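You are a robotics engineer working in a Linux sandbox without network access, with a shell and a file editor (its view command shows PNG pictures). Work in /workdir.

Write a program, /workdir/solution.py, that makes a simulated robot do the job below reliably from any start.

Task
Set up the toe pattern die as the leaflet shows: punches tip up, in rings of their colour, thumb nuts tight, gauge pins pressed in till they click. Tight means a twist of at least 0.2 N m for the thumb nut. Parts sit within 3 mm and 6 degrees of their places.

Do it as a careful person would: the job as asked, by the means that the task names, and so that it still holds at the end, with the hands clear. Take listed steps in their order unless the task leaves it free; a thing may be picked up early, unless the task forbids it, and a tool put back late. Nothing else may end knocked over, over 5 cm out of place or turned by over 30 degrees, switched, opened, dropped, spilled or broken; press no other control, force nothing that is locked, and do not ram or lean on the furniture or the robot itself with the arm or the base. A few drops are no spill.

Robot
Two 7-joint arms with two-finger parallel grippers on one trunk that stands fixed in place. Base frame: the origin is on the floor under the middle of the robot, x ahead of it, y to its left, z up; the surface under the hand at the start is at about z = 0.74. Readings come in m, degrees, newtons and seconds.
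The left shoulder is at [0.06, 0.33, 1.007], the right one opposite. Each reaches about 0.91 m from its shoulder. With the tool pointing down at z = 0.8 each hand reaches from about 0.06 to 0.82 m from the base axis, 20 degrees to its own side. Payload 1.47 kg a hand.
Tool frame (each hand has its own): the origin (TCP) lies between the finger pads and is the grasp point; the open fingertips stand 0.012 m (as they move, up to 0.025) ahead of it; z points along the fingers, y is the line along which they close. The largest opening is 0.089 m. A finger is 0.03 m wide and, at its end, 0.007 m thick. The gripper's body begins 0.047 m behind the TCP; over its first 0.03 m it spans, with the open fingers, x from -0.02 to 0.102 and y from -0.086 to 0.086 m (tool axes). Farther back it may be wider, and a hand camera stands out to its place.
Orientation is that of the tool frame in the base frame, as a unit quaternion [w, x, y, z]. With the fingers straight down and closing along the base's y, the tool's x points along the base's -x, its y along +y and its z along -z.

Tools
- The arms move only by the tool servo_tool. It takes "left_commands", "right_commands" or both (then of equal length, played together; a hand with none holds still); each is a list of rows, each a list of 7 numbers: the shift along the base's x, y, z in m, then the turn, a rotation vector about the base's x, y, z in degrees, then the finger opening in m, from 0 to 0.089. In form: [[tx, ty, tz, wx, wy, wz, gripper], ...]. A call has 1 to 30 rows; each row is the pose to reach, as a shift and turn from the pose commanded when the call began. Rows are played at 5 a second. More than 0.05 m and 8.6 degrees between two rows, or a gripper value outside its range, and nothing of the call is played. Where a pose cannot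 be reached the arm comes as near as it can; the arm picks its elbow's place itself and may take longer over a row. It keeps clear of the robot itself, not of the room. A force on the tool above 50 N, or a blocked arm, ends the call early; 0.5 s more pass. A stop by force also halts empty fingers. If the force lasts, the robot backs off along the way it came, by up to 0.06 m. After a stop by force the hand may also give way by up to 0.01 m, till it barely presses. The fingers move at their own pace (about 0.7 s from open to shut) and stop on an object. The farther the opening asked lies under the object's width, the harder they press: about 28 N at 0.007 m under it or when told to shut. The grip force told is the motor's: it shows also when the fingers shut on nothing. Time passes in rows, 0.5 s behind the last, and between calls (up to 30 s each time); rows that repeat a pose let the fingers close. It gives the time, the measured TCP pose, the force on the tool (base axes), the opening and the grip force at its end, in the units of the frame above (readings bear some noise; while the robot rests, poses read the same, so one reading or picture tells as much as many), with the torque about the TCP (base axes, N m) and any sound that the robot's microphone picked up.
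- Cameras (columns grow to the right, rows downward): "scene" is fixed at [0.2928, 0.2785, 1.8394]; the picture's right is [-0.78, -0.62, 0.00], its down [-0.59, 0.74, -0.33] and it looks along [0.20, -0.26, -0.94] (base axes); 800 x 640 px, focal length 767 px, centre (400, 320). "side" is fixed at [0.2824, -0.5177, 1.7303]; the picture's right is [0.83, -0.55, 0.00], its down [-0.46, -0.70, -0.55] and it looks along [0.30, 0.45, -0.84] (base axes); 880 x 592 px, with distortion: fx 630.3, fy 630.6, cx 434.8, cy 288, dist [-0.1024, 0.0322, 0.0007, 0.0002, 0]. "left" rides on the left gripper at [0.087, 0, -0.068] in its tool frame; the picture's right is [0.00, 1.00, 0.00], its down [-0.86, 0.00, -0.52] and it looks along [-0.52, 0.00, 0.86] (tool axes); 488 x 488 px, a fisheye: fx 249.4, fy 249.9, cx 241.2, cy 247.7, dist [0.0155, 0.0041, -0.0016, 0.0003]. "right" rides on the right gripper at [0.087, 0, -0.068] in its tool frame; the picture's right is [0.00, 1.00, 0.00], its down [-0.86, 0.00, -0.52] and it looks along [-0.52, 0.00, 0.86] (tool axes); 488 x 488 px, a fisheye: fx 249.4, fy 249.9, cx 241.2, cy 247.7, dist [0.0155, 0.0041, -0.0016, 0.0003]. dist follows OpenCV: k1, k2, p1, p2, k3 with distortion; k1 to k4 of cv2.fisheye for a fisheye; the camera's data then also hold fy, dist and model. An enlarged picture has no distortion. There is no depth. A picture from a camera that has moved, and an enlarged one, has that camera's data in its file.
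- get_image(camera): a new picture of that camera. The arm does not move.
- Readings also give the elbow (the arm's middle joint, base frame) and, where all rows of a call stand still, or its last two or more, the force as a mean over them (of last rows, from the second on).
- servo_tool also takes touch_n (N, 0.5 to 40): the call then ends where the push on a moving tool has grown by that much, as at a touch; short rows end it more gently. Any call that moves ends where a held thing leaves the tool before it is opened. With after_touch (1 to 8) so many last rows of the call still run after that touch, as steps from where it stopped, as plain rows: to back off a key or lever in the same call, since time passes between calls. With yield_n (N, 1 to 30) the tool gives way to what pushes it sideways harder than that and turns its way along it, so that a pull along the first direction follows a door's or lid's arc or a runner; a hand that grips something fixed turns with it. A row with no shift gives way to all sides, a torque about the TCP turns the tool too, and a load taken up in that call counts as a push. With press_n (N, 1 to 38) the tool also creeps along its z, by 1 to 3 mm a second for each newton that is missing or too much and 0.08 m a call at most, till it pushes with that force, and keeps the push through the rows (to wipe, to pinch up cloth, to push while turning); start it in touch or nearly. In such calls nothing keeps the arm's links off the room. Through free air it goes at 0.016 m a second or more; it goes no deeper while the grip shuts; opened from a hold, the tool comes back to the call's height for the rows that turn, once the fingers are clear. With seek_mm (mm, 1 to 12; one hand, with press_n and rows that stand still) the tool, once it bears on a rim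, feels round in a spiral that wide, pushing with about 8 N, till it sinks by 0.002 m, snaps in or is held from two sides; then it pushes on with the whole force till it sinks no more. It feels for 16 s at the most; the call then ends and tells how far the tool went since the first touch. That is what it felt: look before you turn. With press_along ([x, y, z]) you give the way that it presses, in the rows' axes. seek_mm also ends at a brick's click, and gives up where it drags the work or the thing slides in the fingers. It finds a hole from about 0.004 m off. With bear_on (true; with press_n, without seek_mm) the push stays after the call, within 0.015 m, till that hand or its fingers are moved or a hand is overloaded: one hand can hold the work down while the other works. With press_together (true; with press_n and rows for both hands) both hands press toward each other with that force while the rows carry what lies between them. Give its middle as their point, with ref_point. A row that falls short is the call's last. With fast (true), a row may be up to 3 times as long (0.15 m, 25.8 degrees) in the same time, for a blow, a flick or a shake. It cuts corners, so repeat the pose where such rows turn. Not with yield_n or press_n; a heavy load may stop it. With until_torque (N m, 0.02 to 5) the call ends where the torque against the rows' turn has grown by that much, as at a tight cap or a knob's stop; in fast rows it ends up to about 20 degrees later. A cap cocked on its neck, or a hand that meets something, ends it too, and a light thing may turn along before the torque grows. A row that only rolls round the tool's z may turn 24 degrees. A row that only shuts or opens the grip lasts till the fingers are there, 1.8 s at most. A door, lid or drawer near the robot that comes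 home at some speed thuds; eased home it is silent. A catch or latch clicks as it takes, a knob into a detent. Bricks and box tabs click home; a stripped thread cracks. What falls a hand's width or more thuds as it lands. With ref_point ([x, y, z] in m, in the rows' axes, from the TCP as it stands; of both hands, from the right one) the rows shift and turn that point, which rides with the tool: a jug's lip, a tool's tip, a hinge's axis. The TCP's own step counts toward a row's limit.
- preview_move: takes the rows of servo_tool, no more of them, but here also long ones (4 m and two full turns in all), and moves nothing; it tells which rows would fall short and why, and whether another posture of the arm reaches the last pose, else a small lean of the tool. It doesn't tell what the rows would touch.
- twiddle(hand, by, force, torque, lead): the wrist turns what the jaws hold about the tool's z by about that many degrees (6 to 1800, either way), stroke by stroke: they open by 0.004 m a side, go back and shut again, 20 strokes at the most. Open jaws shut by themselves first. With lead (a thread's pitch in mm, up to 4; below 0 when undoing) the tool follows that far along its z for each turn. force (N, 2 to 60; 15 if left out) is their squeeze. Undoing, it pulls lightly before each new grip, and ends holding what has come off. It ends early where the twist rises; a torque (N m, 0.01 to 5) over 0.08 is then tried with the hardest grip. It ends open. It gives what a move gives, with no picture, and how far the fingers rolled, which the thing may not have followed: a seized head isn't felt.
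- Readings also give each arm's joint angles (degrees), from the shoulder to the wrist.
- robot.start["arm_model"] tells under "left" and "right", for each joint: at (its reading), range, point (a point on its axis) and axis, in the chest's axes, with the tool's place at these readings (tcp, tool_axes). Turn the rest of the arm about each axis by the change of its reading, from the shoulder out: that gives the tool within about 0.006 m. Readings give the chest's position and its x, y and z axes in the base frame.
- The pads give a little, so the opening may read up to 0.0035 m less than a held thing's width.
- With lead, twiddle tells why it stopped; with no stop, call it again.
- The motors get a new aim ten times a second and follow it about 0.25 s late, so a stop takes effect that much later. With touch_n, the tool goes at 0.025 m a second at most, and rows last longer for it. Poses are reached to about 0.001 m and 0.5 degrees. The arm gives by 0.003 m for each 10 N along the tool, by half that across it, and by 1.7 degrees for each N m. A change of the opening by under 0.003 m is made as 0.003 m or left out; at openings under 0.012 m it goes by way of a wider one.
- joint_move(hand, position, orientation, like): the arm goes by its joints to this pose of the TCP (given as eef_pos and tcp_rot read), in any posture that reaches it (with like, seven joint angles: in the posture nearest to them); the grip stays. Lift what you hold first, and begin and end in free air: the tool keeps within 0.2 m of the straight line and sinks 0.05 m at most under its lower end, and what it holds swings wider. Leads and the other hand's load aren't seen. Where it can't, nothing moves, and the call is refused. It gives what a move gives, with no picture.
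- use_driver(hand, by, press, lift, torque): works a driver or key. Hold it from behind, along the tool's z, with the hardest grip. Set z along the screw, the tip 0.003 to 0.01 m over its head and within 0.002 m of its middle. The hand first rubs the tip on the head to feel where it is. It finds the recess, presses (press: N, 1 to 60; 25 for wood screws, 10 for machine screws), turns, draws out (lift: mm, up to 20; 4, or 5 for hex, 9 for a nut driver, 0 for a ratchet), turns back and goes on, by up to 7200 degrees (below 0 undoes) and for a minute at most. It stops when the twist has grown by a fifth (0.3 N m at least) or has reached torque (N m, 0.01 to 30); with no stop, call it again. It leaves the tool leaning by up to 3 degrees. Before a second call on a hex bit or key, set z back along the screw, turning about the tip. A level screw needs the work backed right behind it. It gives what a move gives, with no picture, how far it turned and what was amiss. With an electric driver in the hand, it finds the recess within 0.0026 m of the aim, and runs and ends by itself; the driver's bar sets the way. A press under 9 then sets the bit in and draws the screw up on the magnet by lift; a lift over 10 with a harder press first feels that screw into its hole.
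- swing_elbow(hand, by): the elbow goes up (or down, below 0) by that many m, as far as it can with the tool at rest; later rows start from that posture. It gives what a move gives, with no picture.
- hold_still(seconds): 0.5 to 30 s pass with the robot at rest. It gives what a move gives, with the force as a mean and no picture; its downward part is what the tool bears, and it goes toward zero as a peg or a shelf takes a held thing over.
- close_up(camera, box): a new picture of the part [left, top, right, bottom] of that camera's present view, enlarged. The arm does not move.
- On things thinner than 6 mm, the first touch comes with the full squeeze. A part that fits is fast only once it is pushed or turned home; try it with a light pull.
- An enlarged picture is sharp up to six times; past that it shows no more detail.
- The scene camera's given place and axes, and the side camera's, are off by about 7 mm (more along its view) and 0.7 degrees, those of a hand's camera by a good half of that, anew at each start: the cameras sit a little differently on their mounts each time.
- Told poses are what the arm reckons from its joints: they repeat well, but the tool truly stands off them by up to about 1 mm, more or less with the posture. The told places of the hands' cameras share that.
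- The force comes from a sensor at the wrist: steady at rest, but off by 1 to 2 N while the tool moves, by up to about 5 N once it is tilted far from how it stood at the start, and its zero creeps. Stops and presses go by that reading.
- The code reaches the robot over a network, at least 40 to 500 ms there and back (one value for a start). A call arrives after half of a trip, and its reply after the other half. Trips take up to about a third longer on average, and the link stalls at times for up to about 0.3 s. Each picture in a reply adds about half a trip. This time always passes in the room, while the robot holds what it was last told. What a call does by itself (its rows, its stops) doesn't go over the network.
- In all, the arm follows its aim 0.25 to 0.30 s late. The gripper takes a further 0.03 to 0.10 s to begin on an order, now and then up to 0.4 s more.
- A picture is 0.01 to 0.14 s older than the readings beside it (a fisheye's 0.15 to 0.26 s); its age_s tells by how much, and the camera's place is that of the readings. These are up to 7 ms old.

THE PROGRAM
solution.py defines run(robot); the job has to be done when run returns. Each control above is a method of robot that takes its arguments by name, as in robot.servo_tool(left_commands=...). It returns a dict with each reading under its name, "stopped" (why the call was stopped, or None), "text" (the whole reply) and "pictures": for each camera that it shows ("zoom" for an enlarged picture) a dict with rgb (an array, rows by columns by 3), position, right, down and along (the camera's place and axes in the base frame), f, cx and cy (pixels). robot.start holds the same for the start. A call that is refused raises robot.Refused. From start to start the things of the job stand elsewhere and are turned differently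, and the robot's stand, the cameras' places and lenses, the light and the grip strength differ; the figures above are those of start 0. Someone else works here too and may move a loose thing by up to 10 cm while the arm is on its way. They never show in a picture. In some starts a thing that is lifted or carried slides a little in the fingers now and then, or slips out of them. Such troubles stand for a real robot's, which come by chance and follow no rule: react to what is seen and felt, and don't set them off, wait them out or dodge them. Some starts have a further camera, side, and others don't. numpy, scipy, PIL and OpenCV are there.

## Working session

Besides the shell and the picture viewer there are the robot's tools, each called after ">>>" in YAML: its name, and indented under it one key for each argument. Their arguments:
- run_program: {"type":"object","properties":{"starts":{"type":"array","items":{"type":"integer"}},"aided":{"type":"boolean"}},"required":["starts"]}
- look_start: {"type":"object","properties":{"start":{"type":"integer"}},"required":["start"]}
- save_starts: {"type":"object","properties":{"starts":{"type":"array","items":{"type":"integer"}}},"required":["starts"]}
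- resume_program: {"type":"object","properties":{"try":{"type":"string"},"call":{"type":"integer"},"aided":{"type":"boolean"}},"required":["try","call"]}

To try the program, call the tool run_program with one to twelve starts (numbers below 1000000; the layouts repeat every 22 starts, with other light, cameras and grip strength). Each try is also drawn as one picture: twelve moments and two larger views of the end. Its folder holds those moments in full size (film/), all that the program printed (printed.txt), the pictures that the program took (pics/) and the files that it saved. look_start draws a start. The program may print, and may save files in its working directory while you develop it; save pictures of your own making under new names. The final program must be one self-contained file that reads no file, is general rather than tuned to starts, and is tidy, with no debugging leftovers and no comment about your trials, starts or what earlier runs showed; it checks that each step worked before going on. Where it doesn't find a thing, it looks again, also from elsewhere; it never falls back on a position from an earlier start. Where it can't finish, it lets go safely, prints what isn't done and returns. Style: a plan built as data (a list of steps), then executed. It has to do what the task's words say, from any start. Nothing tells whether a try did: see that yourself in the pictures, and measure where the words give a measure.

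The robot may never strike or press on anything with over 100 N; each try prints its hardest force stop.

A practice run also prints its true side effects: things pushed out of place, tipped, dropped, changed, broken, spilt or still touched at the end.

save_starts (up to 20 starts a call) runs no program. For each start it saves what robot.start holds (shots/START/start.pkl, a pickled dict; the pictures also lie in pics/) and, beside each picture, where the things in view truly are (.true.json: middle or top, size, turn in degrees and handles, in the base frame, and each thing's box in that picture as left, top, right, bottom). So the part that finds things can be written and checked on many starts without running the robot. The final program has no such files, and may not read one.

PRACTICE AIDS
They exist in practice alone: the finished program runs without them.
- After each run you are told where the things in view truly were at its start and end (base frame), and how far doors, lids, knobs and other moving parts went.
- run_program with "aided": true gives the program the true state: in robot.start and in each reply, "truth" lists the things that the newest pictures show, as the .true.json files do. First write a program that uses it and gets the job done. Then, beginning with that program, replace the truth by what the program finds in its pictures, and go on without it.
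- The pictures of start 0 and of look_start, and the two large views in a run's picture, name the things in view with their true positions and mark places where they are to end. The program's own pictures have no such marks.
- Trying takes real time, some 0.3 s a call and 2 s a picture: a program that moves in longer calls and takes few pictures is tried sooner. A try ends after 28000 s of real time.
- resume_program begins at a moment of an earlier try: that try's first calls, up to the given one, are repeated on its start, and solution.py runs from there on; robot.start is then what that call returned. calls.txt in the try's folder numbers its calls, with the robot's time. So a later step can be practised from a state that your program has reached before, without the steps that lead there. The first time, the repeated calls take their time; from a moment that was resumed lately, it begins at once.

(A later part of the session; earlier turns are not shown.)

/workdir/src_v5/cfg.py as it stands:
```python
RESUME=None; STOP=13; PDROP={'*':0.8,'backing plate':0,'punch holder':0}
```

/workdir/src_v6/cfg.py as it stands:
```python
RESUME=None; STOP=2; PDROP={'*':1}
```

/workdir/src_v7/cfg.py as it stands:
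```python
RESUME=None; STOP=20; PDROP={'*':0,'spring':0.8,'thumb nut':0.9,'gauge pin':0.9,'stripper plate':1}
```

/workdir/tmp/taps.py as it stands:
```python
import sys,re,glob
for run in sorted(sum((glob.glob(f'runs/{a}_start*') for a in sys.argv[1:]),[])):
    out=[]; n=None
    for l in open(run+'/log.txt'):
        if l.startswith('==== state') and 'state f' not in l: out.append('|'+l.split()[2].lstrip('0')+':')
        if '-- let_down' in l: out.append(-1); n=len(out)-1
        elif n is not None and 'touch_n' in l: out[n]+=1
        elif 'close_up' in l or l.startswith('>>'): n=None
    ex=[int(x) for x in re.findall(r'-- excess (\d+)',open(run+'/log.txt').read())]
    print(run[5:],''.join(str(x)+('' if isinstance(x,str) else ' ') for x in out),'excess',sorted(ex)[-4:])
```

```bash
cd /workdir; cat build.sh; wc -l src/*.py; cat src/cfg.py; python3 tmp/taps.py 039 | tail -40
```

```text
#!/bin/bash
# usage: build.sh [extra dev files...]
cd /workdir; for f in src/p[1-9]_*.py "$@"; do cat $f; done > solution.py; python3 -m pyflakes solution.py 2>/dev/null; python3 -c "import ast;ast.parse(open('solution.py').read())"
    57 src/base0.py
     1 src/cfg.py
    83 src/dev.py
   110 src/devrun.py
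   289 src/p1_geometry.py
   357 src/p2_vision.py
   301 src/p3_arm.py
   299 src/p4_bench.py
    92 src/p4_search.py
   316 src/p5_planner.py
   477 src/p6_job.py
    19 src/p7_main.py
    11 src/probe1.py
  2412 total
RESUME=None; STOP=20; PDROP={'*':0}
039_start3003 |:1 |1:1 |2:1 |3:1 |4:1 |5:1 |6:2 |7:1 |8:2 |9:1 |10:2 |11:1 |12:1 |13:1 |14:1 |15:1 |16:1 1 |17:1 1 |18:2 |19:1  excess [7, 25]
039_start3004 |:1 |1:1 |2:2 |3:1 |4:1 |5:2 |6:1 |7:3 |8:1 |9:1 |10:1 |11:2 |12:1 |13:1 |14:1 |15:1 |16:1 |17:1 |18:2 |19:1  excess [54]
039_start3005 |:1 |1:1 |2:1 |3:1 |4:1 |5:1 |6:1 |7:1 |8:1 |9:7 1 1 |10:1 |11:1 |12:1 |13:1 |14:1 |15:1 |16:2 |17:1 |18:2 |19:1  excess [32, 53, 70, 80]
039_start3006 |:1 |1:4 |2:2 |3:1 |4:1 |5:2 |6:2 |7:1 |8:1 |9:1 |10:1 |11:1 |12:1 |13:1 |14:1 |15:1 |16:1 |17:2 |18:2 |19:2  excess [25]
039_start3007 |:1 |1:1 |2:1 |3:1 |4:1 |5:1 |6:2 |7:1 |8:1 |9:2 |10:1 |11:1 |12:1 |13:1 |14:1 |15:1 |16:1 1 1 |17:1 |18:2 |19:1  excess [9, 21, 35, 40]
039_start3008 |:1 |1:1 |2:1 |3:1 |4:2 |5:1 |6:2 |7:2 |8:4 |9:1 |10:1 |11:1 |12:1 |13:1 |14:1 |15:1 |16:1 |17:1 |18:1 |19:1  excess [25, 28, 31, 38]
039_start3009 |:1 |1:1 |2:2 |3:1 |4:1 |5:1 2 |6:1 |7:1 |8:1 |9:0 1 1 |10:1 |11:1 |12:1 |13:1 |14:1 |15:1 |16:1 |17:1 |18:5 |19:2  excess [28, 45, 73, 82]
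039_start3010 |:1 |1:1 |2:2 |3:1 |4:1 |5:1 |6:2 |7:1 |8:1 |9:1 |10:1 |11:1 |12:1 |13:1 |14:1 |15:1 |16:1 |17:2 |18:1 |19:1  excess [2, 29, 58]
039_start3011 |:1 |1:1 |2:1 |3:2 |4:1 |5:1 |6:2 |7:1 |8:1 |9:1 |10:1 |11:2 |12:1 |13:1 |14:1 |15:1 |16:1 |17:1 |18:1 |19:7  excess [8, 8]
039_start3012 |:1 |1:1 |2:2 |3:1 |4:1 |5:2 |6:2 |7:1 |8:1 |9:1 |10:2 |11:1 |12:1 |13:1 |14:1 |15:1 |16:1 |17:1 |18:1 |19:1  excess [24, 34, 37]
039_start3013 |:1 |1:1 1 |2:1 |3:1 |4:1 |5:1 |6:1 |7:1 |8:1 |9:1 |10:1 |11:1 |12:1 |13:1 |14:1 |15:1 |16:1 |17:1 |18:1 |19:1  excess [27, 29, 39, 54]
039_start3014 |:1 |1:1 |2:1 |3:1 |4:1 |5:1 |6:1 |7:1 |8:1 |9:1 |10:1 |11:1 |12:1 |13:1 |14:1 |15:1 |16:1 |17:1 |18:2 |19:2  excess [27, 33]
```

```bash
cd /workdir; cat src/p1_geometry.py src/p2_vision.py
```

```text
"""Sets up the toe pattern die as its leaflet shows.

Lengths are in millimetres and angles in degrees; poses are 4 x 4 matrices in the base frame.
Every thing has its origin in the middle of its underside, with z up.
"""
import re
from collections import namedtuple
from contextlib import suppress
from functools import cached_property, lru_cache
from itertools import cycle, product

import cv2
import numpy as np
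from scipy.ndimage import maximum_filter1d
from scipy.optimize import least_squares
from scipy.spatial.transform import Rotation


# ---------------------------------------------------------------- poses

def rigid(rotation, position):
    pose = np.eye(4)
    pose[:3, :3], pose[:3, 3] = rotation, position
    return pose


def at(x=0.0, y=0.0, z=0.0, yaw=0.0):
    c, s = np.cos(np.radians(yaw)), np.sin(np.radians(yaw))
    return rigid([[c, -s, 0], [s, c, 0], [0, 0, 1]], (x, y, z))


def motion(step):
    """The pose made of a shift step[:3] and a rotation vector step[3:]."""
    return rigid(cv2.Rodrigues(np.radians(np.asarray(step[3:], float)))[0], step[:3])


def inverse(pose):
    return rigid(pose[:3, :3].T, -pose[:3, :3].T @ pose[:3, 3])


def apply(pose, points):
    return np.asarray(points, float) @ pose[:3, :3].T + pose[:3, 3]


def shifted(pose, shift):
    return rigid(pose[:3, :3], pose[:3, 3] + shift)


def raised(pose, height):
    return shifted(pose, (0, 0, height))


def yaw_of(pose):
    """How far a thing is turned on the bench. Things that lie tilted are kept with their y axis level."""
    return np.degrees(np.arctan2(-pose[..., 0, 1], pose[..., 1, 1]))


def heading_of(tool):
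    return wrapped(yaw_of(tool) + 180)


def tilt_of(pose):
    return np.degrees(np.arccos(np.clip(pose[..., 2, 2], -1, 1)))


def wrapped(angle):
    return (angle + 180) % 360 - 180


def apart(a, b):
    """The level distance between two poses."""
    return np.hypot(*(a[:2, 3] - b[:2, 3]))


def tipped(tilt):
    return motion((0, 0, 0, 0, tilt, 0))


UPRIGHT, LEANING, LYING, FLIPPED = 0, 23, 90, 180


def stance_of(pose):
    return 90 * round(tilt_of(pose) / 90)


def tool_pose(position, heading, lean=0.0, roll=0.0):
    """Heading is the bearing of the hand's camera; lean swings the fingers toward that side."""
    return at(*position, heading) @ tipped(-lean) @ motion((0, 0, 0, 180 + roll, 0, 0))


def attitude_of(tool):
    """Heading, lean and roll of a tool pose."""
    return Rotation.from_matrix(tool[:3, :3] * (1, -1, -1)).as_euler("ZYX", degrees=True) * (1, -1, 1)


# ---------------------------------------------------------------- shapes

def circle(x, y, z, radius, count=24):
    """Points and tangents of a level circle."""
    angle = (np.arange(count) + 0.5) * 2 * np.pi / count
    out = np.column_stack([np.cos(angle), np.sin(angle), np.zeros(count)])
    return (x, y, z) + radius * out, np.cross((0, 0, 1), out)


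def line(start, end, count):
    along = np.subtract(end, start, dtype=float)
    return np.linspace(start, end, count), np.tile(along / np.linalg.norm(along), (count, 1))


def joined(curves):
    return np.vstack([c[0] for c in curves]), np.vstack([c[1] for c in curves])


def box_distance(points, low, high):
    outside = np.maximum(low - points, points - high)
    return np.linalg.norm(np.maximum(outside, 0), axis=-1) + np.minimum(outside.max(-1), 0)


class Slab:
    """A flat box, long along its y, with circles (x, y, radius) on its top. Dim sides merge with its shadow."""

    slender = False

    def __init__(self, width, length, height, circles=(), dim_sides=False):
        self.width, self.length, self.height, self.circles = width, length, height, circles
        self.dim_sides = dim_sides
        self.low = np.array([-width / 2, -length / 2, 0])
        self.high = np.array([width / 2, length / 2, height])
        self.bearings = np.array(list(product(np.linspace(5 - width / 2, width / 2 - 5, 5),
                                              np.linspace(5 - length / 2, length / 2 - 5, 17), [0])))

    def outline(self, eye):
        """Points and tangents of the edges that show from eye."""
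        curves = [circle(x, y, self.height, radius, 16) for x, y, radius in self.circles]
        for axis, side in product((0, 1), (-1, 1)):
            ends = np.zeros((2, 3))
            ends[:, axis] = side * self.high[axis]
            ends[:, 1 - axis] = 8 - self.high[1 - axis], self.high[1 - axis] - 8
            count, tall = 20 + int(self.high[1 - axis] / 5), self.height > 10
            side_shows = side * eye[axis] > self.high[axis] and not self.dim_sides
            if side_shows:
                curves.append(line(*ends, count // 4 if tall else count))
            if tall or not side_shows:
                curves.append(line(*(ends + (0, 0, self.height)), count))
        return joined(curves)

    def distance(self, points):
        return box_distance(points, self.low, self.high)


class Turned:
    """A round thing with a profile of corners (z, radius) from its foot up, and circles (z, radius) on its ends."""

    def __init__(self, profile, circles):
        self.height, self.radius = np.max(profile, axis=0)
        self.corners, self.circles = np.array([(0, 0), *profile, (self.height, 0)], float), circles
        self.sides = np.diff(self.corners, axis=0)
        self.slender = self.height > 4 * self.radius
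        self.width = 2 * self.radius
        self.drums = [(z, z + rise, radius) for (z, radius), (rise, flare) in zip(self.corners, self.sides)
                      if rise > 7 and not flare]
        self.low = np.array([-self.radius, -self.radius, 0])
        self.high = np.array([self.radius, self.radius, self.height])
        along = np.linspace(2, self.height - 2, 12)
        side = [*zip(along, np.interp(along, *self.corners.T)), *([] if self.slender else profile)]
        self.bearings = np.array([(0, 0, 0), (0, 0, self.height), *[(radius, 0, z) for z, radius in side]])

    def outline(self, eye):
        """Points and tangents of the edges that show from eye."""
        away = max(np.hypot(eye[0], eye[1]), 1e-6)
        toward = np.array([eye[0], eye[1], 0]) / away
        across = np.cross((0, 0, 1), toward)
        curves = [circle(0, 0, z, radius, 32) for z, radius in self.circles
                  if (eye[2] > self.height if z else eye[2] < 0)]
        for (z, radius), below, above in zip(self.corners[1:], self.sides, self.sides[1:]):
            points, tangents = circle(0, 0, z, radius, 32)
            out = away * (points @ toward) / radius - radius
            facing = [rise * out > flare * (eye[2] - z) for rise, flare in (below, above)]
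            curves.append((points[facing[0] != facing[1]], tangents[facing[0] != facing[1]]))
            rise, flare = above
            k = (radius + (eye[2] - z) * flare / rise) / away if rise > 1.5 else 1
            for side in (-1, 1) if abs(k) < 1 else ():
                out = k * toward + side * np.sqrt(1 - k * k) * across
                curves.append(line(radius * out + (0, 0, z), (radius + flare) * out + (0, 0, z + rise), 3 + int(rise / 2)))
        points, tangents = joined(curves)
        way = eye - points
        way /= np.linalg.norm(way, axis=1, keepdims=True)
        shown = self.distance(points[:, None] + np.arange(1, 25)[:, None] * way[:, None]).min(1) > -0.4
        return points[shown], tangents[shown]

    def streaks(self, eye):
        """Points and tangents of lines along the side that faces eye, as the light mirrored in it draws them."""
        curves = []
        for turn in np.arctan2(eye[1], eye[0]) + np.array([-0.6, 0, 0.6]):
            out = np.array([np.cos(turn), np.sin(turn), 0])
            curves += [line(radius * out + (0, 0, z), (radius + flare) * out + (0, 0, z + rise), 3 + int(rise / 2))
                       for (z, radius), (rise, flare) in zip(self.corners, self.sides) if rise > 1.5]
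        return joined(curves)

    def distance(self, points):
        away, z = np.hypot(points[..., 0], points[..., 1]), points[..., 2]
        offsets = np.stack([z, away], -1)[..., None, :] - self.corners[:-1]
        along = np.clip((offsets * self.sides).sum(-1) / (self.sides ** 2).sum(-1), 0, 1)
        distance = np.linalg.norm(offsets - along[..., None] * self.sides, axis=-1).min(-1)
        return np.where(away < np.interp(z, *self.corners.T), -distance, distance)


class Stand:
    """The leaflet on its tent-shaped stand; the origin is the middle of its front foot."""

    low, high = np.array([0, -210, 0]), np.array([290, 210, 262])

    def outline(self, _):
        corners = [(0, -210, 0), (0, 210, 0), (145, 210, 262), (145, -210, 262)]
        return joined([line(corners[k - 1], corners[k], 50) for k in range(4)])

    def distance(self, points):
        x, y, z = points.T
        return np.maximum(0.875 * (abs(x - 145) - 145) + 0.484 * z, abs(y) - 210)


def punch_shape(tip):
    return Turned([(0, 3.3), (0.8, 4), (33, 4), (38, tip), (40, tip)], [(40, tip), (40, tip - 0.45)])


# ---------------------------------------------------------------- the parts and the plan

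TABLE = 740.0
PITCH, SHANK = 1.25, 8
TWIST, TIGHT = 0.32, 0.22
STUDS = [(0, 82), (0, -82)]
GAUGE_HOLES = [(55, 45), (55, -45)]
RINGS = {"large punch": [(0, 0)],
         "medium punch": [(19, 0), (-19, 0), (0, 38), (0, -38)],
         "small punch": [(0, 57), (0, -57), (14, 20), (14, -20), (-14, 20), (-14, -20)]}
PATTERN = [place for places in RINGS.values() for place in places]
SLOTS = list(product((-40, 0, 40), (-80, -40, 0, 40, 80)))
SLOT_FLOOR = 5.0
STUD_LINE = at(-7.5, 0, 20)

SHAPES = {
    "die": Slab(135, 250, 20, [(x - 7.5, y, 4.1) for x, y in GAUGE_HOLES]),
    "stud": Turned([(0, 5), (43, 5), (43, 4), (56, 4), (57, 3)], [(57, 3)]),
    "lug": Slab(28, 26, 12),
    "rack": Slab(240, 170, 6.5),
    "rail": Slab(240, 14, 20),
    "block": Slab(120, 200, 18, dim_sides=True),
    "leaflet": Stand(),
    "backing plate": Slab(56, 196, 4, [(x, y, 5.5) for x, y in STUDS]),
    "punch holder": Slab(56, 196, 18, [(x, y, 5.5) for x, y in STUDS]
                         + [(x, y, radius) for x, y in PATTERN for radius in (4.3, 7.35)]),
    "stripper plate": Slab(56, 196, 6, [(x, y, 5.5) for x, y in STUDS] + [(x, y, 4.8) for x, y in PATTERN]),
    "large punch": punch_shape(3.42),
    "medium punch": punch_shape(2.45),
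    "small punch": punch_shape(1.5),
    "spring": Turned([(0, 10.5), (16, 10.5)], [(16, 10.5), (16, 5.6), (0, 10.5), (0, 5.6)]),
    "thumb nut": Turned([(0, 9), (7.8, 9), (7.8, 14.3), (15.8, 14.3), (18, 13.7)],
                        [(18, 13.7), (18, 4.3), (0, 9), (0, 4.3)]),
    "gauge pin": Turned([(0, 3.7), (0.4, 4), (39.5, 4), (39.5, 7), (61, 7), (63, 5.5)], [(63, 5.5)]),
}
PLATES = {"stripper plate": "red", "backing plate": "dark", "punch holder": "light"}
STANDING_IN_BLOCK = (*RINGS, "gauge pin")
LYING_LOOSE = ("spring", "thumb nut")
COLOURS = {"spring": "yellow", "thumb nut": "yellow", "large punch": "yellow", "gauge pin": "green"}

# bite: how far below its top the fingertips take a part; guide: the thing that its place is measured from;
# the heights of its foot over the die: seat at the end, rest when let down, drop at most when let go,
# mouth where it starts to go in; push: the force with which it is pushed in before it is let go.
Handling = namedtuple("Handling", "bite guide seat rest drop mouth push", defaults=[0])
HANDLING = {
    "backing plate": Handling(8, "die", 0, 0, 9, 57),
    "punch holder": Handling(15, "die", 4, 4, 10, 57),
    **{kind: Handling(17, "punch holder", 4, 4, 15, 22) for kind in RINGS},
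    "spring": Handling(12, "die", 22, 22, 38, 57),
    "stripper plate": Handling(11, "die", 38, 38, 40, 57),
    "thumb nut": Handling(11, "die", 44, 52, 52, 57),
    "gauge pin": Handling(18, "die", -12.5, -12.5, -5, 0, push=19),
}

Step = namedtuple("Step", "kind place finish", defaults=[None])
PLAN = [
    Step("backing plate", (0, 0)),
    Step("punch holder", (0, 0)),
    *[Step(kind, place) for kind, places in RINGS.items() for place in places],
    *[Step("spring", place) for place in STUDS],
    Step("stripper plate", (0, 0)),
    *[Step("thumb nut", place, "screw_tight") for place in STUDS],
    *[Step("gauge pin", place, "press_home") for place in GAUGE_HOLES],
]

# ---------------------------------------------------------------- the hand's shape

def finger_length(gap):
    """How far the fingertips stand ahead of the TCP."""
    return np.interp(gap, (0, 8, 20, 40, 56, 70, 89), (24.4, 25.1, 25.5, 24.2, 22.2, 18.8, 12.4))


def open_gap(width):
    return width + (16 if width > 10 else 12)


def release_gap(width):
    return width + (8 if width > 10 else 5)


def hand_boxes(gap):
    """The gripper as boxes (low corner, high corner) in the tool frame; the last three are its camera and wrist."""
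    tip, inner = finger_length(gap), gap / 2
    finger = [((-12, inner, tip - 3), (12, inner + 7, tip)),
              ((-15, inner, tip - 38), (15, inner + 7, tip - 3)),
              ((-6, inner + 7, tip - 38), (6, inner + 12, tip - 7.5)),
              ((-16, inner, tip - 52), (16, inner + 18, tip - 38)),
              ((-19, inner / 2, -77), (19, min(inner + 42, 86), tip - 52))]
    mirrored = [((a[0], -b[1], a[2]), (b[0], -a[1], b[2])) for a, b in finger]
    rest = [((-21, -55, -77), (21, 55, -47)), ((-39, -55, -160), (39, 55, -77)),
            ((70, -17, -88), (104, 17, -50)), ((30, -10, -150), (100, 10, -88)),
            ((-48, -48, -300), (48, 48, -160))]
    return np.array(finger + mirrored + rest, float)


def box_points(low, high, spacing):
    """Points spread over a box's faces."""
    axes = [np.linspace(a, b, 2 + int((b - a) / spacing)) for a, b in zip(low, high)]
    grid = np.stack(np.meshgrid(*axes), -1).reshape(-1, 3)
    return grid[((grid == low) | (grid == high)).any(1)]


# ---------------------------------------------------------------- pictures

class View:
    """A picture with its camera. Screens are boxes (pose, low, high) that hide what lies behind them."""

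    def __init__(self, picture, correction=np.eye(4), screens=()):
        self.picture, self.screens = picture, list(screens)
        self.rgb = picture["rgb"].astype(np.float32)
        u, _, v = np.linalg.svd(np.column_stack([picture[axis] for axis in ("right", "down", "along")]))
        self.told = rigid(u @ v, 1000 * np.asarray(picture["position"]))
        self.pose = self.told @ correction
        self.size = np.array(self.rgb.shape[1::-1])

    def pixels(self, local):
        """Array coordinates of points given in the camera's frame."""
        lens = self.picture
        x, y, z = np.moveaxis(local, -1, 0)
        if lens.get("model") == "fisheye":
            r = np.hypot(x, y) + 1e-9
            angle = np.arctan2(r, z)
            scale = angle * np.polyval([*lens["dist"][::-1], 1], angle ** 2) / r
            u, v = x * scale, y * scale
        else:
            u, v = x / np.maximum(z, 1), y / np.maximum(z, 1)
            if "dist" in lens:
                k1, k2, p1, p2, k3 = lens["dist"]
< truncated lines 354-358 >
...lens["cx"], v * lens.get("fy", lens["f"]) + lens["cy"]], -1) - 0.5

    def project(self, points):
        return self.pixels(apply(inverse(self.pose), points))

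    def pixel_size(self, point):
        return np.linalg.norm(point - self.pose[:3, 3]) / self.picture["f"]

    def sees(self, points):
        pixels = self.project(points)
        seen = ((pixels > 3) & (pixels < self.size - 4)).all(-1)
        if self.picture.get("model") == "fisheye":
            seen &= np.linalg.norm(pixels - self.size / 2, axis=-1) < self.size.min() / 2
        for pose, low, high in self.screens:
            eye = apply(inverse(pose), self.pose[:3, 3])
            way = apply(inverse(pose), points) - eye + 1e-9
            a, b = (low - eye) / way, (high - eye) / way
            enter, leave = np.minimum(a, b).max(-1), np.maximum(a, b).min(-1)
            seen &= ~((enter < leave) & (enter > 0) & (enter < 0.995))
        return seen

    def blued(self):
        """The view with blue brought out and shadows, which run close beside the die's edges, played down."""
        r, g, b = np.moveaxis(self.rgb, -1, 0)
        rgb = np.dstack([np.maximum(60 + b - r, 0), 0.2 * g, np.zeros_like(g)])
        return View(dict(self.picture, rgb=rgb), inverse(self.told) @ self.pose, self.screens)

    def colours(self, points):
        return sample(self.rgb, self.project(points))

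    def trace(self, points, tangents):
        """Where a curve lies in the picture, and its normals there."""
        pixels = self.project(points)
        along = self.project(points + 0.05 * tangents) - pixels
        along /= np.linalg.norm(along, axis=1, keepdims=True) + 1e-12
        return pixels, along[:, ::-1] * (-1, 1)

    def edges(self, pixels, normals, reach):
        """The offset of the strongest edge within reach along each normal; NaN where there is none."""
        steps = np.arange(-reach - 2.5, reach + 2.75, 0.5)
        across = pixels[:, None] + steps[:, None] * normals[:, None]
        sideways = (normals[:, ::-1] * (-1, 1))[:, None]
        profile = sum(sample(self.rgb, across + k * sideways) for k in (-1, 0, 1)) / 3
        slope = np.linalg.norm(cv2.filter2D(profile, -1, np.array([[-1, -3, -4, 0, 4, 3, 1]]) / 13), axis=-1)
        row, peak = np.arange(len(pixels)), slope[:, 5:-5].argmax(1) + 5
        a, b, c = (slope[row, peak + k] for k in (-1, 0, 1))
        offset = steps[peak] + 0.25 * (a - c) / np.minimum(a - 2 * b + c, -1e-6)
        return np.where((b >= a) & (b >= c) & (b > 2.5), offset, np.nan)

    @cached_property
    def grain(self):
        """The picture's structure tensor, which tells for any direction how clearly an edge runs in it."""
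        smooth = cv2.GaussianBlur(np.sqrt(self.rgb + 8), None, 0.8)
        du, dv = (cv2.Sobel(smooth, -1, *axis) / 8 for axis in ((1, 0), (0, 1)))
        tensor = np.dstack([(a * b).sum(-1) for a, b in ((du, du), (du, dv), (dv, dv))])
        return cv2.GaussianBlur(tensor / (tensor[..., :1] + tensor[..., 2:] + 0.01), None, 1.0)


def sample(image, pixels):
    flat = np.asarray(pixels, np.float32).reshape(-1, 2)
    grid = np.pad(flat, ((0, -len(flat) % 1024), (0, 0))).reshape(-1, 1024, 2)
    values = cv2.remap(image, grid, None, cv2.INTER_LINEAR, borderMode=cv2.BORDER_REPLICATE)
    return values.reshape(-1, *image.shape[2:])[:len(flat)].reshape(*pixels.shape[:-1], *image.shape[2:])


def shown_outline(view, shape, pose):
    """The part of a shape's outline that the view shows, in the shape's own frame."""
    points, tangents = shape.outline(apply(inverse(pose), view.pose[:3, 3]))
    seen = view.sees(apply(pose, points))
    return points[seen], tangents[seen]


def alignment(grain, pixels, normals):
    """For each pixel, from 1 where an edge runs square to its normal to -1 where one runs along it."""
    u, v = normals.T
    return (sample(grain, pixels) * np.column_stack([u * u - v * v, 4 * u * v, v * v - u * u])).sum(-1)


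def alignments(view, pose, points, tangents):
    """The pixels and alignments of those points of a curve, given in the frame of the pose, that are in sight."""
    seen = view.sees(apply(pose, points))
    if seen.sum() < 12:
        return None, np.zeros(1)
    pixels, normals = view.trace(apply(pose, points[seen]), tangents[seen] @ pose[:3, :3].T)
    return pixels, alignment(view.grain, pixels, normals)


def clarity(view, pose, points, tangents):
    """How clearly edges run along the two less clear quarters of a curve. Grain and lettering give about 0."""
    pixels, scores = alignments(view, pose, points, tangents)
    if pixels is None:
        return 0.0
    offsets = pixels - pixels.mean(0)
    quarters = (offsets @ np.linalg.svd(offsets, full_matrices=False)[2].T > 0) @ (1, 2)
    return np.mean(sorted(scores[quarters == k].mean() for k in set(quarters))[:2]) * min(len(pixels) / 50, 1)


def likeness(view, shape, pose):
    """How much the picture looks like the shape at that pose. A lying rod is also known by streaks that end with it."""
    eye = apply(inverse(pose), view.pose[:3, 3])
    outline = clarity(view, pose, *shape.outline(eye))
    if not shape.slender or stance_of(pose) != LYING:
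        return outline
    points, tangents = shape.streaks(eye)
    short = points[:, 2] < 11
    beyond = [alignments(view, pose, points[short] + (0, 0, z), tangents[short])[1].mean() for z in (-15, shape.height + 3)]
    return (outline + clarity(view, pose, points, tangents)) / 2 - max(0, *beyond) / 4


def pivot(shape, pose):
    """A level frame in the middle of a shape's top."""
    return at(*apply(pose, (0, 0, shape.high[2])), yaw_of(pose))


def nudged(shape, pose, step):
    """The pose of a shape moved by a step (as in motion) in the frame of its pivot."""
    return pivot(shape, pose) @ motion(step) @ inverse(pivot(shape, pose)) @ pose


def snap(views, shape, pose, spans):
    """Of a grid of steps within spans, the one that best lays the outline on edges, and its spacing in pixels."""
    top, pixel = pivot(shape, pose), views[0].pixel_size(pose[:3, 3])
    lever = np.radians(np.linalg.norm(shape.high))
    extent = np.array(spans, float) * (1, 1, 1, lever, lever, lever)
    spacing = 1.5 * pixel
    while np.prod(2 * np.ceil(extent / spacing) + 1) > 5000:
        spacing *= 1.15
    grid = np.array(list(product(*(np.linspace(-span, span, 2 * int(n) + 1)
                                   for span, n in zip(spans, np.ceil(extent / spacing))))))
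    turns = Rotation.from_rotvec(grid[:, 3:], degrees=True).as_matrix().transpose(0, 2, 1)
    score, blur = -1e-9 * abs(grid).sum(1), max(1.0, 0.5 * spacing / pixel)
    for view in views:
        points, tangents = (a[::1 + len(a) // 200] for a in shown_outline(view, shape, pose))
        if len(points) >= 12:
            pixels = view.project(apply(top, apply(inverse(top) @ pose, points) @ turns + grid[:, None, :3]))
            _, normals = view.trace(apply(pose, points), tangents @ pose[:3, :3].T)
            smooth = cv2.GaussianBlur(np.sqrt(view.rgb + 8), None, blur)
            slope = np.linalg.norm(sample(smooth, pixels + blur * normals) - sample(smooth, pixels - blur * normals), axis=-1)
            score += (slope / (slope + 0.8)).mean(1)
    return grid[score.argmax()], spacing / pixel


def misses(view, shape, guess, step, reach):
    """How far the view's edges lie off the outline at guess moved by step, and how the outline moves with the step."""
    pose = nudged(shape, guess, step)
    points, tangents = shown_outline(view, shape, pose)
    if len(points) < 12:
        return np.zeros((0, 7))
    pixels, normals = view.trace(apply(pose, points), tangents @ pose[:3, :3].T)
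    slopes = [((view.project(apply(nudged(shape, guess, step + 0.01 * unit), points)) - pixels) * normals).sum(1) / 0.01
              for unit in np.eye(6)]
    return np.column_stack([np.nan_to_num(view.edges(pixels, normals, reach), nan=1e3), *slopes])


Fit = namedtuple("Fit", "pose support shown")


def fit(views, shape, guess, doubts, *searches):
    """The pose near guess that lays the shape's outline on the edges in the views.

    Doubts are the likely errors of guess, and each search the spans within which the shape is first sought,
    both as steps. Support is the share of the outline in sight that lies on an edge, shown the count of its points.
    """
    step, spacing = np.zeros(6), 2.0
    for spans in searches:
        change, spacing = snap(views, shape, nudged(shape, guess, step), spans)
        step = step + change
    stiffness = (np.array(doubts, float) + 1e-3) ** -2
    pixel = views[0].pixel_size(guess[:3, 3])
    for reach in (max(3.0, 1.5 * spacing), max(2.0, 0.7 * spacing), 2.0, 1.5):
        rows = np.vstack([misses(view, shape, guess, step, reach) for view in views])
        if not len(rows):
            return Fit(guess, 0.0, 0)
        miss, slopes, change = rows[:, 0], rows[:, 1:], np.zeros(6)
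        noise = len(rows) * (0.04 ** 2 + (0.012 / pixel) ** 2)
        for _ in range(10):
            weight = 1 / (1 + ((miss - slopes @ change) / max(0.35, reach / 5)) ** 2) / noise
            change = np.linalg.solve(slopes.T * weight @ slopes + np.diag(stiffness),
                                     slopes.T * weight @ miss - stiffness * step)
        step = step + change
    return Fit(nudged(shape, guess, step), (abs(miss - slopes @ change) < 0.6 + 0.08 / pixel).mean(), len(rows))


def calibration(views, shape, guess):
    """How a hand's camera sits off its told place, and the pose of a slab on the bench that its views show.

    Also gives how many of the views bear them out.
    """
    corners = [(x, y, shape.height) for x in (-60, 60) for y in (-115, 0, 115)]
    likely = np.array([5, 5, 9, 0.6, 0.6, 0.6, 20, 20, 0.05, 0.1, 0.1, 1])

    def offsets(steps):
        points = apply(guess @ motion(steps[6:]), corners)
        return np.concatenate([(view.pixels(apply(inverse(view.told @ motion(steps[:6])), points)) - seen).ravel()
                               * 2 * support ** 6 for view, seen, support in sightings] + [steps / likely])

    steps = np.zeros(12)
    for span in (18, 9, 4):
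        sightings = []
        for view in views:
            view.pose = view.told @ motion(steps[:6])
            found = fit([view], shape, guess @ motion(steps[6:]), (10, 10, 5, 1, 1, 2),
                        (span, span, 0, 0, 0, 2), (span / 2, span / 2, span, 0, 0, 0))
            sightings.append((view, view.project(apply(found.pose, corners)), found.support))
        steps = least_squares(offsets, steps).x
    return motion(steps[:6]), guess @ motion(steps[6:]), sum(support > 0.7 for _, _, support in sightings)


# ---------------------------------------------------------------- finding things on the bench

CELL = 2.0
BENCH = np.stack(np.meshgrid(np.arange(170, 1050, CELL), np.arange(-750, 700, CELL), indexing="ij"), -1)


def cell_of(points):
    """The rows and columns of the bench's cells under the points."""
    cells = np.clip(np.round((points[..., :2] - BENCH[0, 0]) / CELL), 0, np.array(BENCH.shape[:2]) - 1).astype(int)
    return cells[..., 0], cells[..., 1]


def ramp(value, low, high):
    return np.clip((value - low) / (high - low), 0, 1)


def hues(rgb):
    """How much each colour, given relative to the bench's grey, looks like each material."""
    r, g, b = np.moveaxis(rgb, -1, 0)
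    total = r + g + b + 0.15
    warm, red, yellow = (r - b) / total, (r - g) / total, (np.minimum(r, g) - b) / total
    plain = 1 - ramp(rgb.max(-1) - rgb.min(-1), 0.15, 0.3)
    return {"blue": ramp(-warm, 0.08, 0.16) * ramp(total, 0.9, 1.3),
            "red": ramp(red, 0.2, 0.3) * (1 - ramp(yellow, 0.08, 0.14)),
            "wood": ramp(warm, 0.06, 0.12) * (1 - ramp(red, 0.2, 0.3)) * (1 - ramp(yellow, 0.16, 0.22)),
            "yellow": ramp(yellow, 0.13, 0.2) * ramp(red, -0.05, 0.0),
            "green": ramp(-red, 0.1, 0.2) * ramp(g - b, 0.0, 0.1),
            "dark": (1 - ramp(total, 1.6, 2.4)) * plain,
            "light": ramp(total, 1.5, 4.5) * plain}


class TopView:
    """Whole pictures laid together onto the level plane at height z."""

    def __init__(self, views, z):
        points = np.dstack([BENCH, np.full(BENCH.shape[:2], z)])
        layers, weights = [], []
        for view in views:
            seen = view.sees(points[::2, ::2]).repeat(2, 0).repeat(2, 1)[:len(points), :points.shape[1]]
            rgb = view.colours(points)
            middle = seen & (BENCH[..., 0] < 750) & (abs(BENCH[..., 1]) < 500)
            layers.append(hues(rgb / (np.median(rgb[middle], axis=0) + 1) if middle.any() else rgb))
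            weights.append(seen * (500 / np.linalg.norm(points - view.pose[:3, 3], axis=-1)) ** 6)
        total = sum(weights)
        self.hue = {name: sum(layer[name] * weight for layer, weight in zip(layers, weights)) / (total + 1e-9)
                    for name in layers[0]}
        self.hue["light"][total == 0] = 0.5

    def slabs(self, shape, hue, z, allowed):
        """The likeliest poses for a slab of that hue whose middle lies in the allowed cells."""
        half = int((np.hypot(shape.width, shape.length) / 2 + 12) / CELL)
        cells = np.dstack([*np.mgrid[-half:half + 1, -half:half + 1] * CELL, np.zeros((2 * half + 1,) * 2)])
        yaws, scores = range(-90, 90, 5), []
        for yaw in yaws:
            local = apply(at(yaw=-yaw), cells)
            out = (abs(local[..., :2]) - shape.high[:2]).max(-1)
            holes = np.zeros(out.shape, bool)
            for x, y, radius in shape.circles:
                holes |= np.hypot(local[..., 0] - x, local[..., 1] - y) < min(radius, 5.5)
            face, around = (out < 0) & ~holes, (out > 2) & (out < 12)
            kernel = face / face.sum() - around / around.sum()
            if hue == "light":
                kernel = 0.5 * kernel + 2 * (face / face.sum() - holes / holes.sum())
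            scores.append(cv2.filter2D(self.hue[hue].astype(np.float32), -1, kernel.astype(np.float32)))
        score, turn = np.max(scores, 0) * allowed, np.argmax(scores, 0)
        poses = []
        while len(poses) < 3 and score.max() > 0.25:
            cell = np.unravel_index(score.argmax(), score.shape)
            poses.append(at(*BENCH[cell], z, yaws[turn[cell]]))
            score[np.linalg.norm(BENCH - BENCH[cell], axis=-1) < 30] = 0
        return poses

    def spots(self, hue, allowed):
        """The middles (x, y) of the small patches of that hue, the largest first."""
        mask = cv2.morphologyEx((self.hue[hue] > 0.4).astype(np.uint8), cv2.MORPH_CLOSE, np.ones((3, 3)))
        _, _, stats, middles = cv2.connectedComponentsWithStats(mask)
        found = [(area, BENCH[int(row + 0.5), int(column + 0.5)])
                 for (_, _, width, height, area), (column, row) in zip(stats[1:], middles[1:])
                 if area * CELL ** 2 > 60 and max(width, height) * CELL < 75 and allowed[int(row), int(column)]]
        return [place for _, place in sorted(found, key=lambda item: -item[0])]
```

```bash
cd /workdir; cat src/p3_arm.py
```

```text
# ---------------------------------------------------------------- the arms

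class Setback(Exception):
    """Something went wrong that a new attempt may mend."""


class Impasse(Exception):
    """The job cannot go on."""


def pose_of(aim):
    return tool_pose(aim[:3], *aim[3:])


class Linkage:
    """An arm's joints, to foresee where its elbow goes: the arm follows a path with the least joint motion."""

    def __init__(self, start, side):
        model = start["arm_model"][side]
        self.chest = rigid(np.transpose(start["chest axes"]), 1000 * np.array(start["chest position"]))
        self.points, self.rest = 1000 * np.array(model["point"]), np.array(model["at"])
        self.axes = np.array(model["axis"]) / np.linalg.norm(model["axis"], axis=1, keepdims=True)
        self.tool = rigid(np.transpose(model["tool_axes"]), 1000 * np.array(model["tcp"]))

    def place(self, joints):
        """The joints' points and axes, and the tool's pose."""
        link, points, axes = self.chest, [], []
        for point, axis, angle in zip(self.points, self.axes, joints - self.rest):
            points.append(apply(link, point))
            axes.append(link[:3, :3] @ axis)
            link = link @ at(*point) @ motion(np.r_[0, 0, 0, axis * angle]) @ at(*-point)
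        return np.array(points), np.array(axes), link @ self.tool

    def follow(self, joints, goal, swing=0.0):
        """The joints with the tool brought to a nearby goal, and the elbow swung round by about swing."""
        for turn in (swing, 0):
            points, axes, tool = self.place(joints)
            slopes = np.hstack([np.cross(axes, tool[:3, 3] - points) / 300, axes]).T
            error = np.r_[(goal[:3, 3] - tool[:3, 3]) / 300, cv2.Rodrigues(goal[:3, :3] @ tool[:3, :3].T)[0].ravel()]
            step = slopes.T @ np.linalg.solve(slopes @ slopes.T + 1e-4 * np.eye(6), error)
            free = np.linalg.svd(slopes)[2][-1]
            joints = joints + np.degrees(step) + turn * np.sign(np.linalg.det([*slopes, free])) * free
        return joints

    def swings(self, joints, pose):
        """Ways to other postures that hold the tool at the pose, each as a list of postures a short swing apart."""
        for swing in (-12, 12):
            way = [joints]
            for _ in range(7):
                way.append(self.follow(self.follow(way[-1], pose, swing), pose, swing))
                if (abs(way[-1]) > 170).any():
                    break
                yield way[1:]

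    def excess(self, joints, poses, wall):
        """How far, on the way through the poses, the elbow nears the wall, the wrist the bench or a joint its stop."""
        worst = -np.inf
        for pose in poses:
            joints = self.follow(joints, pose)
            points, axes, _ = self.place(joints)
            worst = max(worst, points[3, 1] + 65 * abs(axes[3, 1]) + 62 - wall, TABLE + 100 - points[4, 2],
                        *(abs(joints[[0, 2]]) - 80) / 2)
        return worst


class Arm:
    """One arm with its gripper and camera. Its aim is the commanded (x, y, z, heading, lean, roll)."""

    CAMERA = (86.5, 0, -67.6)

    def __init__(self, robot, side):
        self.robot, self.side = robot, side
        self.outward = 1 if side == "left" else -1
        self.shoulder = np.array([60, 330 * self.outward, 1007])
        self.linkage = Linkage(robot.start, side)
        self.heard = ""
        self.read(robot.start)
        self.take_aim()
        self.opening = self.gap
        self.correction, self.offsets = np.eye(4), []
        self.lens = self.view(robot.start["pictures"][side]).picture
        self.mount = inverse(self.pose) @ View(self.lens).told
        self.load, self.hold, self.span = None, None, 0.0

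    def read(self, reply):
        w, x, y, z = reply[self.side + "_tcp_rot"]
        self.pose = rigid(Rotation.from_quat([x, y, z, w]).as_matrix(), 1000 * np.array(reply[self.side + "_eef_pos"]))
        self.gap = 1000 * reply[self.side + "_finger_gap"]
        self.joints = np.array(reply[self.side + "_joint angles"])
        self.force = np.array(reply[self.side + "_wrist_force"])
        self.stopped = reply.get("stopped") or ("out of reach" if "out of reach" in reply.get("text", "") else "")
        self.heard += str(reply.get("heard") or "")

    # ---- where it can go

    @property
    def aimed(self):
        return pose_of(self.aim)

    def take_aim(self):
        """Takes the measured pose for the commanded one, till readings at rest in free air tell better."""
        self.aim = self.coordinates(self.pose, self.bearing(self.pose) + self.outward * self.joints[6])
        self.readings = 0

    def bearing(self, pose):
        return np.degrees(np.arctan2(pose[..., 1, 3] - self.shoulder[1], pose[..., 0, 3] - self.shoulder[0]))

    def coordinates(self, tool, near=None):
        """A tool pose as an aim, with the heading wound so that the wrist stays within its range."""
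        near = self.bearing(tool) if near is None else near
        heading, lean, roll = attitude_of(tool)
        return np.r_[tool[:3, 3], near + wrapped(heading - near), lean, roll]

    def winding(self, tool):
        return abs(wrapped(heading_of(tool) - self.bearing(tool)))

    def spare_reach(self, tool, lift=0.0):
        axis = tool[..., :3, 2]
        wrist = tool[..., :3, 3] + (0, 0, lift) - 246.8 * axis - self.shoulder
        along = (wrist * axis).sum(-1)
        return 641 - np.hypot(along, np.linalg.norm(np.cross(wrist, axis), axis=-1) - 76)

    def wrist_bend(self, tool):
        """Roughly how far the wrist is from bending over backward, where it would have to flip."""
        way = tool[..., :2, 3] - self.shoulder[:2]
        away, axis = np.linalg.norm(way, axis=-1), tool[..., :2, 2]
        forward, sideways = (axis * way).sum(-1) / away, abs(axis[..., 0] * way[..., 1] - axis[..., 1] * way[..., 0]) / away
        return away / 8 - 19 - 1.35 * np.degrees(np.arcsin(forward)) + 0.3 * np.degrees(np.arcsin(sideways))

    @property
    def twisted(self):
        return self.joints[5] < -10 or (abs(self.joints[[0, 2, 4]]) > 105).any()

    def drawn_in(self, tool):
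        """The tool pose, brought toward the shoulder till it is well within reach."""
        inward = np.r_[self.shoulder[:2] - tool[:2, 3], 0]
        for share in np.arange(0, 0.5, 0.004):
            if self.spare_reach(shifted(tool, share * inward)) > 2:
                break
        return shifted(tool, share * inward)

    def course(self, poses, stride):
        """Aims at most stride apart that lead from the present aim through the poses."""
        aims = [self.aim]
        for pose in poses:
            goal = self.coordinates(pose)
            change = goal - aims[-1]
            count = max(np.linalg.norm(change[:3]) / stride, abs(change[3:]).sum() / 8, 1)
            aims += list(np.linspace(aims[-1], goal, int(np.ceil(count - 1e-6)) + 1)[1:])
        return aims[1:]

    def route(self, poses, stride):
        """The poses of a course, kept within reach."""
        return [self.drawn_in(pose_of(aim)) for aim in self.course(poses, stride)]

    # ---- moving

    def play(self, aims, **options):
        """Runs through the aims in one call. Tells whether it got there; only what options ask for may stop it."""
        start, back = self.aim, self.aimed[:3, :3].T
        rows = [[*(aim[:3] - start[:3]) / 1000,
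                 *Rotation.from_matrix(pose_of(aim)[:3, :3] @ back).as_rotvec(degrees=True),
                 min(self.opening, 89) / 1000] for aim in aims]
        self.read(self.robot.servo_tool(**{self.side + "_commands": np.array(rows).tolist()}, **options))
        self.aim, way = aims[-1], aims[-1] - start
        touched = "touch_n" in options and "as was asked" in self.stopped
        if touched:
            self.aim = start + way * ((self.pose[:3, 3] - start[:3]) @ way[:3]) / (way[:3] @ way[:3] + 1e-9)
        elif self.stopped:
            self.take_aim()
        if self.load and self.gap < 0.45 * self.span:
            thing, self.load = self.load, None
            thing.pose = self.pose @ self.hold
            raise Setback(f"the {thing.kind} slipped out of the fingers")
        if self.stopped and not touched:
            raise Setback(f"the {self.side} arm was stopped: {self.stopped}")
        return not touched

    def move(self, *poses, opening=None, stride=40, rest=2):
        """Goes through the poses in free air."""
        self.opening = self.opening if opening is None else opening
        aims = self.course(poses, stride)
        aims += aims[-1:] * rest
        while aims:
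            count = 30 if np.ptp([aim[3] for aim in [self.aim] + aims[:30]]) < 140 else 20
            self.play(aims[:count])
            aims = aims[count:]
        if rest:
            error = self.coordinates(self.pose, self.aim[3]) - self.aim
            if self.readings and np.linalg.norm(error[:3]) > 6:
                self.take_aim()
                raise Setback(f"the {self.side} arm fell short of its aim")
            self.readings += 1
            self.aim = self.aim + error / min(self.readings, 6)

    def feel(self, pose, force, stride=2.5):
        """Goes straight to the pose, or till it touches with that force. Tells whether it got there."""
        aims = self.course([pose], max(stride, np.linalg.norm(pose[:3, 3] - self.aim[:3]) / 28))
        return self.play(aims + aims[-1:], touch_n=force)

    def wipe(self, shift):
        """Goes by a level shift while it presses down."""
        self.play([self.aim] * 3 + self.course([shifted(self.aimed, shift)], 3), press_n=12, press_along=[0, 0, -1])
        self.take_aim()

    def push(self, point, goal, force):
        """Pushes a point (in the tool's frame) down to the goal, with that force at most. Tells whether it clicked.

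        The arm yields sideways under load, so each step steers back.
        """
        self.heard, unloaded = "", self.force[2]
        for _ in range(45):
            x, y, z = goal - apply(self.pose, point)
            if self.heard or z > 0 or self.force[2] - unloaded > force:
                break
            self.play([self.aim + (x, y, -2, 0, 0, 0)] * 2)
        clicked = "snap" in self.heard or "click" in self.heard
        self.move(self.pose, rest=0)
        return clicked

    def grip(self, opening):
        self.opening = opening
        self.play([self.aim] * 3)

    def seize(self, thing, width):
        """Shuts the fingers on a thing of that width and holds it. Tells whether it was there."""
        self.grip(0)
        if abs(self.gap + 1 - width) > 3:
            return False
        self.load, self.hold, self.span = thing, inverse(self.pose) @ thing.pose, self.gap
        self.hold[1, 3] -= apply(self.hold, (0, 0, thing.shape.height / 2))[1]
        return True

    def release(self):
        self.load = None
        self.grip(release_gap(self.gap))

    def screw(self, degrees, torque):
        """Turns a nut by strokes. Gives the twist at which that ended: the torque, what the grip bore, or none."""
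        self.read(self.robot.twiddle(hand=self.side, by=degrees, torque=torque, lead=np.copysign(PITCH, degrees).item()))
        self.take_aim()
        self.opening = self.gap
        borne = re.search(r"at about ([\d.]+) N m", self.stopped)
        return torque if "rose to the torque" in self.stopped else float(borne[1]) if borne else 0.0

    def take_posture(self, pose, joints):
        x, y, z, w = Rotation.from_matrix(pose[:3, :3]).as_quat().tolist()
        self.read(self.robot.joint_move(hand=self.side, position=(pose[:3, 3] / 1000).tolist(),
                                        orientation=[w, x, y, z], like=joints.tolist()))
        self.aim = self.coordinates(pose, self.aim[3])

    def unwind(self, pose):
        """Goes to a pose in open space, where it takes its easiest posture."""
        with suppress(Setback):
            self.move(rigid(self.aimed[:3, :3], pose[:3, 3]))
        self.take_posture(pose, np.array([0, -29, 9, 143, 0, 35, 10]))
        self.take_aim()

    def mind_posture(self, route, wall):
        """Swings the elbow first where the route would wind the arm up, or take it to the wall or the bench."""
        linkage, here = self.linkage, self.drawn_in(raised(self.aimed, 15))
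        excess = linkage.excess(self.joints, route, wall)
        if excess < 0:
            return
        rated = [(linkage.excess(way[-1], route, wall) + len(way), way) for way in linkage.swings(self.joints, here)]
        least, way = min([(excess - 3, [])] + rated, key=lambda pair: pair[0])
        if least - len(way) > max(28, linkage.excess(self.joints, [here], wall) + 5):
            raise Setback(f"the {self.side} arm has no clear way there")
        for joints in way:
            self.take_posture(here, joints)

    def unlock_elbow(self):
        """Bends an elbow that has come straight, which moves of the tool alone cannot do."""
        if self.joints[3] < 20:
            self.take_posture(self.drawn_in(raised(self.pose, 40)), self.joints + (0, -20, 0, 45, 0, -20, 0))

    # ---- looking

    @property
    def eye(self):
        return self.pose @ self.mount @ self.correction

    def view(self, picture):
        """A picture from the hand's camera, whose told place is brought into line with the tool's readings."""
        self.offsets.append(picture["position"] - apply(self.pose, self.CAMERA) / 1000)
        screens = [(self.pose, low - 0.5, high + 0.5) for low, high in hand_boxes(self.gap)[:-3]]
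        return View(dict(picture, position=picture["position"] - np.median(self.offsets, axis=0)), self.correction, screens)

    def look(self):
        return self.view(self.robot.get_image(camera=self.side)["pictures"][self.side])

    def zoom(self, shape, pose, margin):
        """An enlarged picture of where a shape at that pose would show."""
        corners = apply(pose, box_points(shape.low - margin, shape.high + margin, 40))
        whole = View(self.lens)
        pixels = whole.pixels(apply(inverse(self.eye), corners))
        low, high = np.clip(pixels.min(0), 30, whole.size - 70), np.clip(pixels.max(0), 70, whole.size - 30)
        grow = np.maximum(40 - (high - low), 0) / 2
        reply = self.robot.close_up(camera=self.side, box=[int(v) for v in (*(low - grow), *(high + grow))])
        return self.view(reply["pictures"]["zoom"])
```

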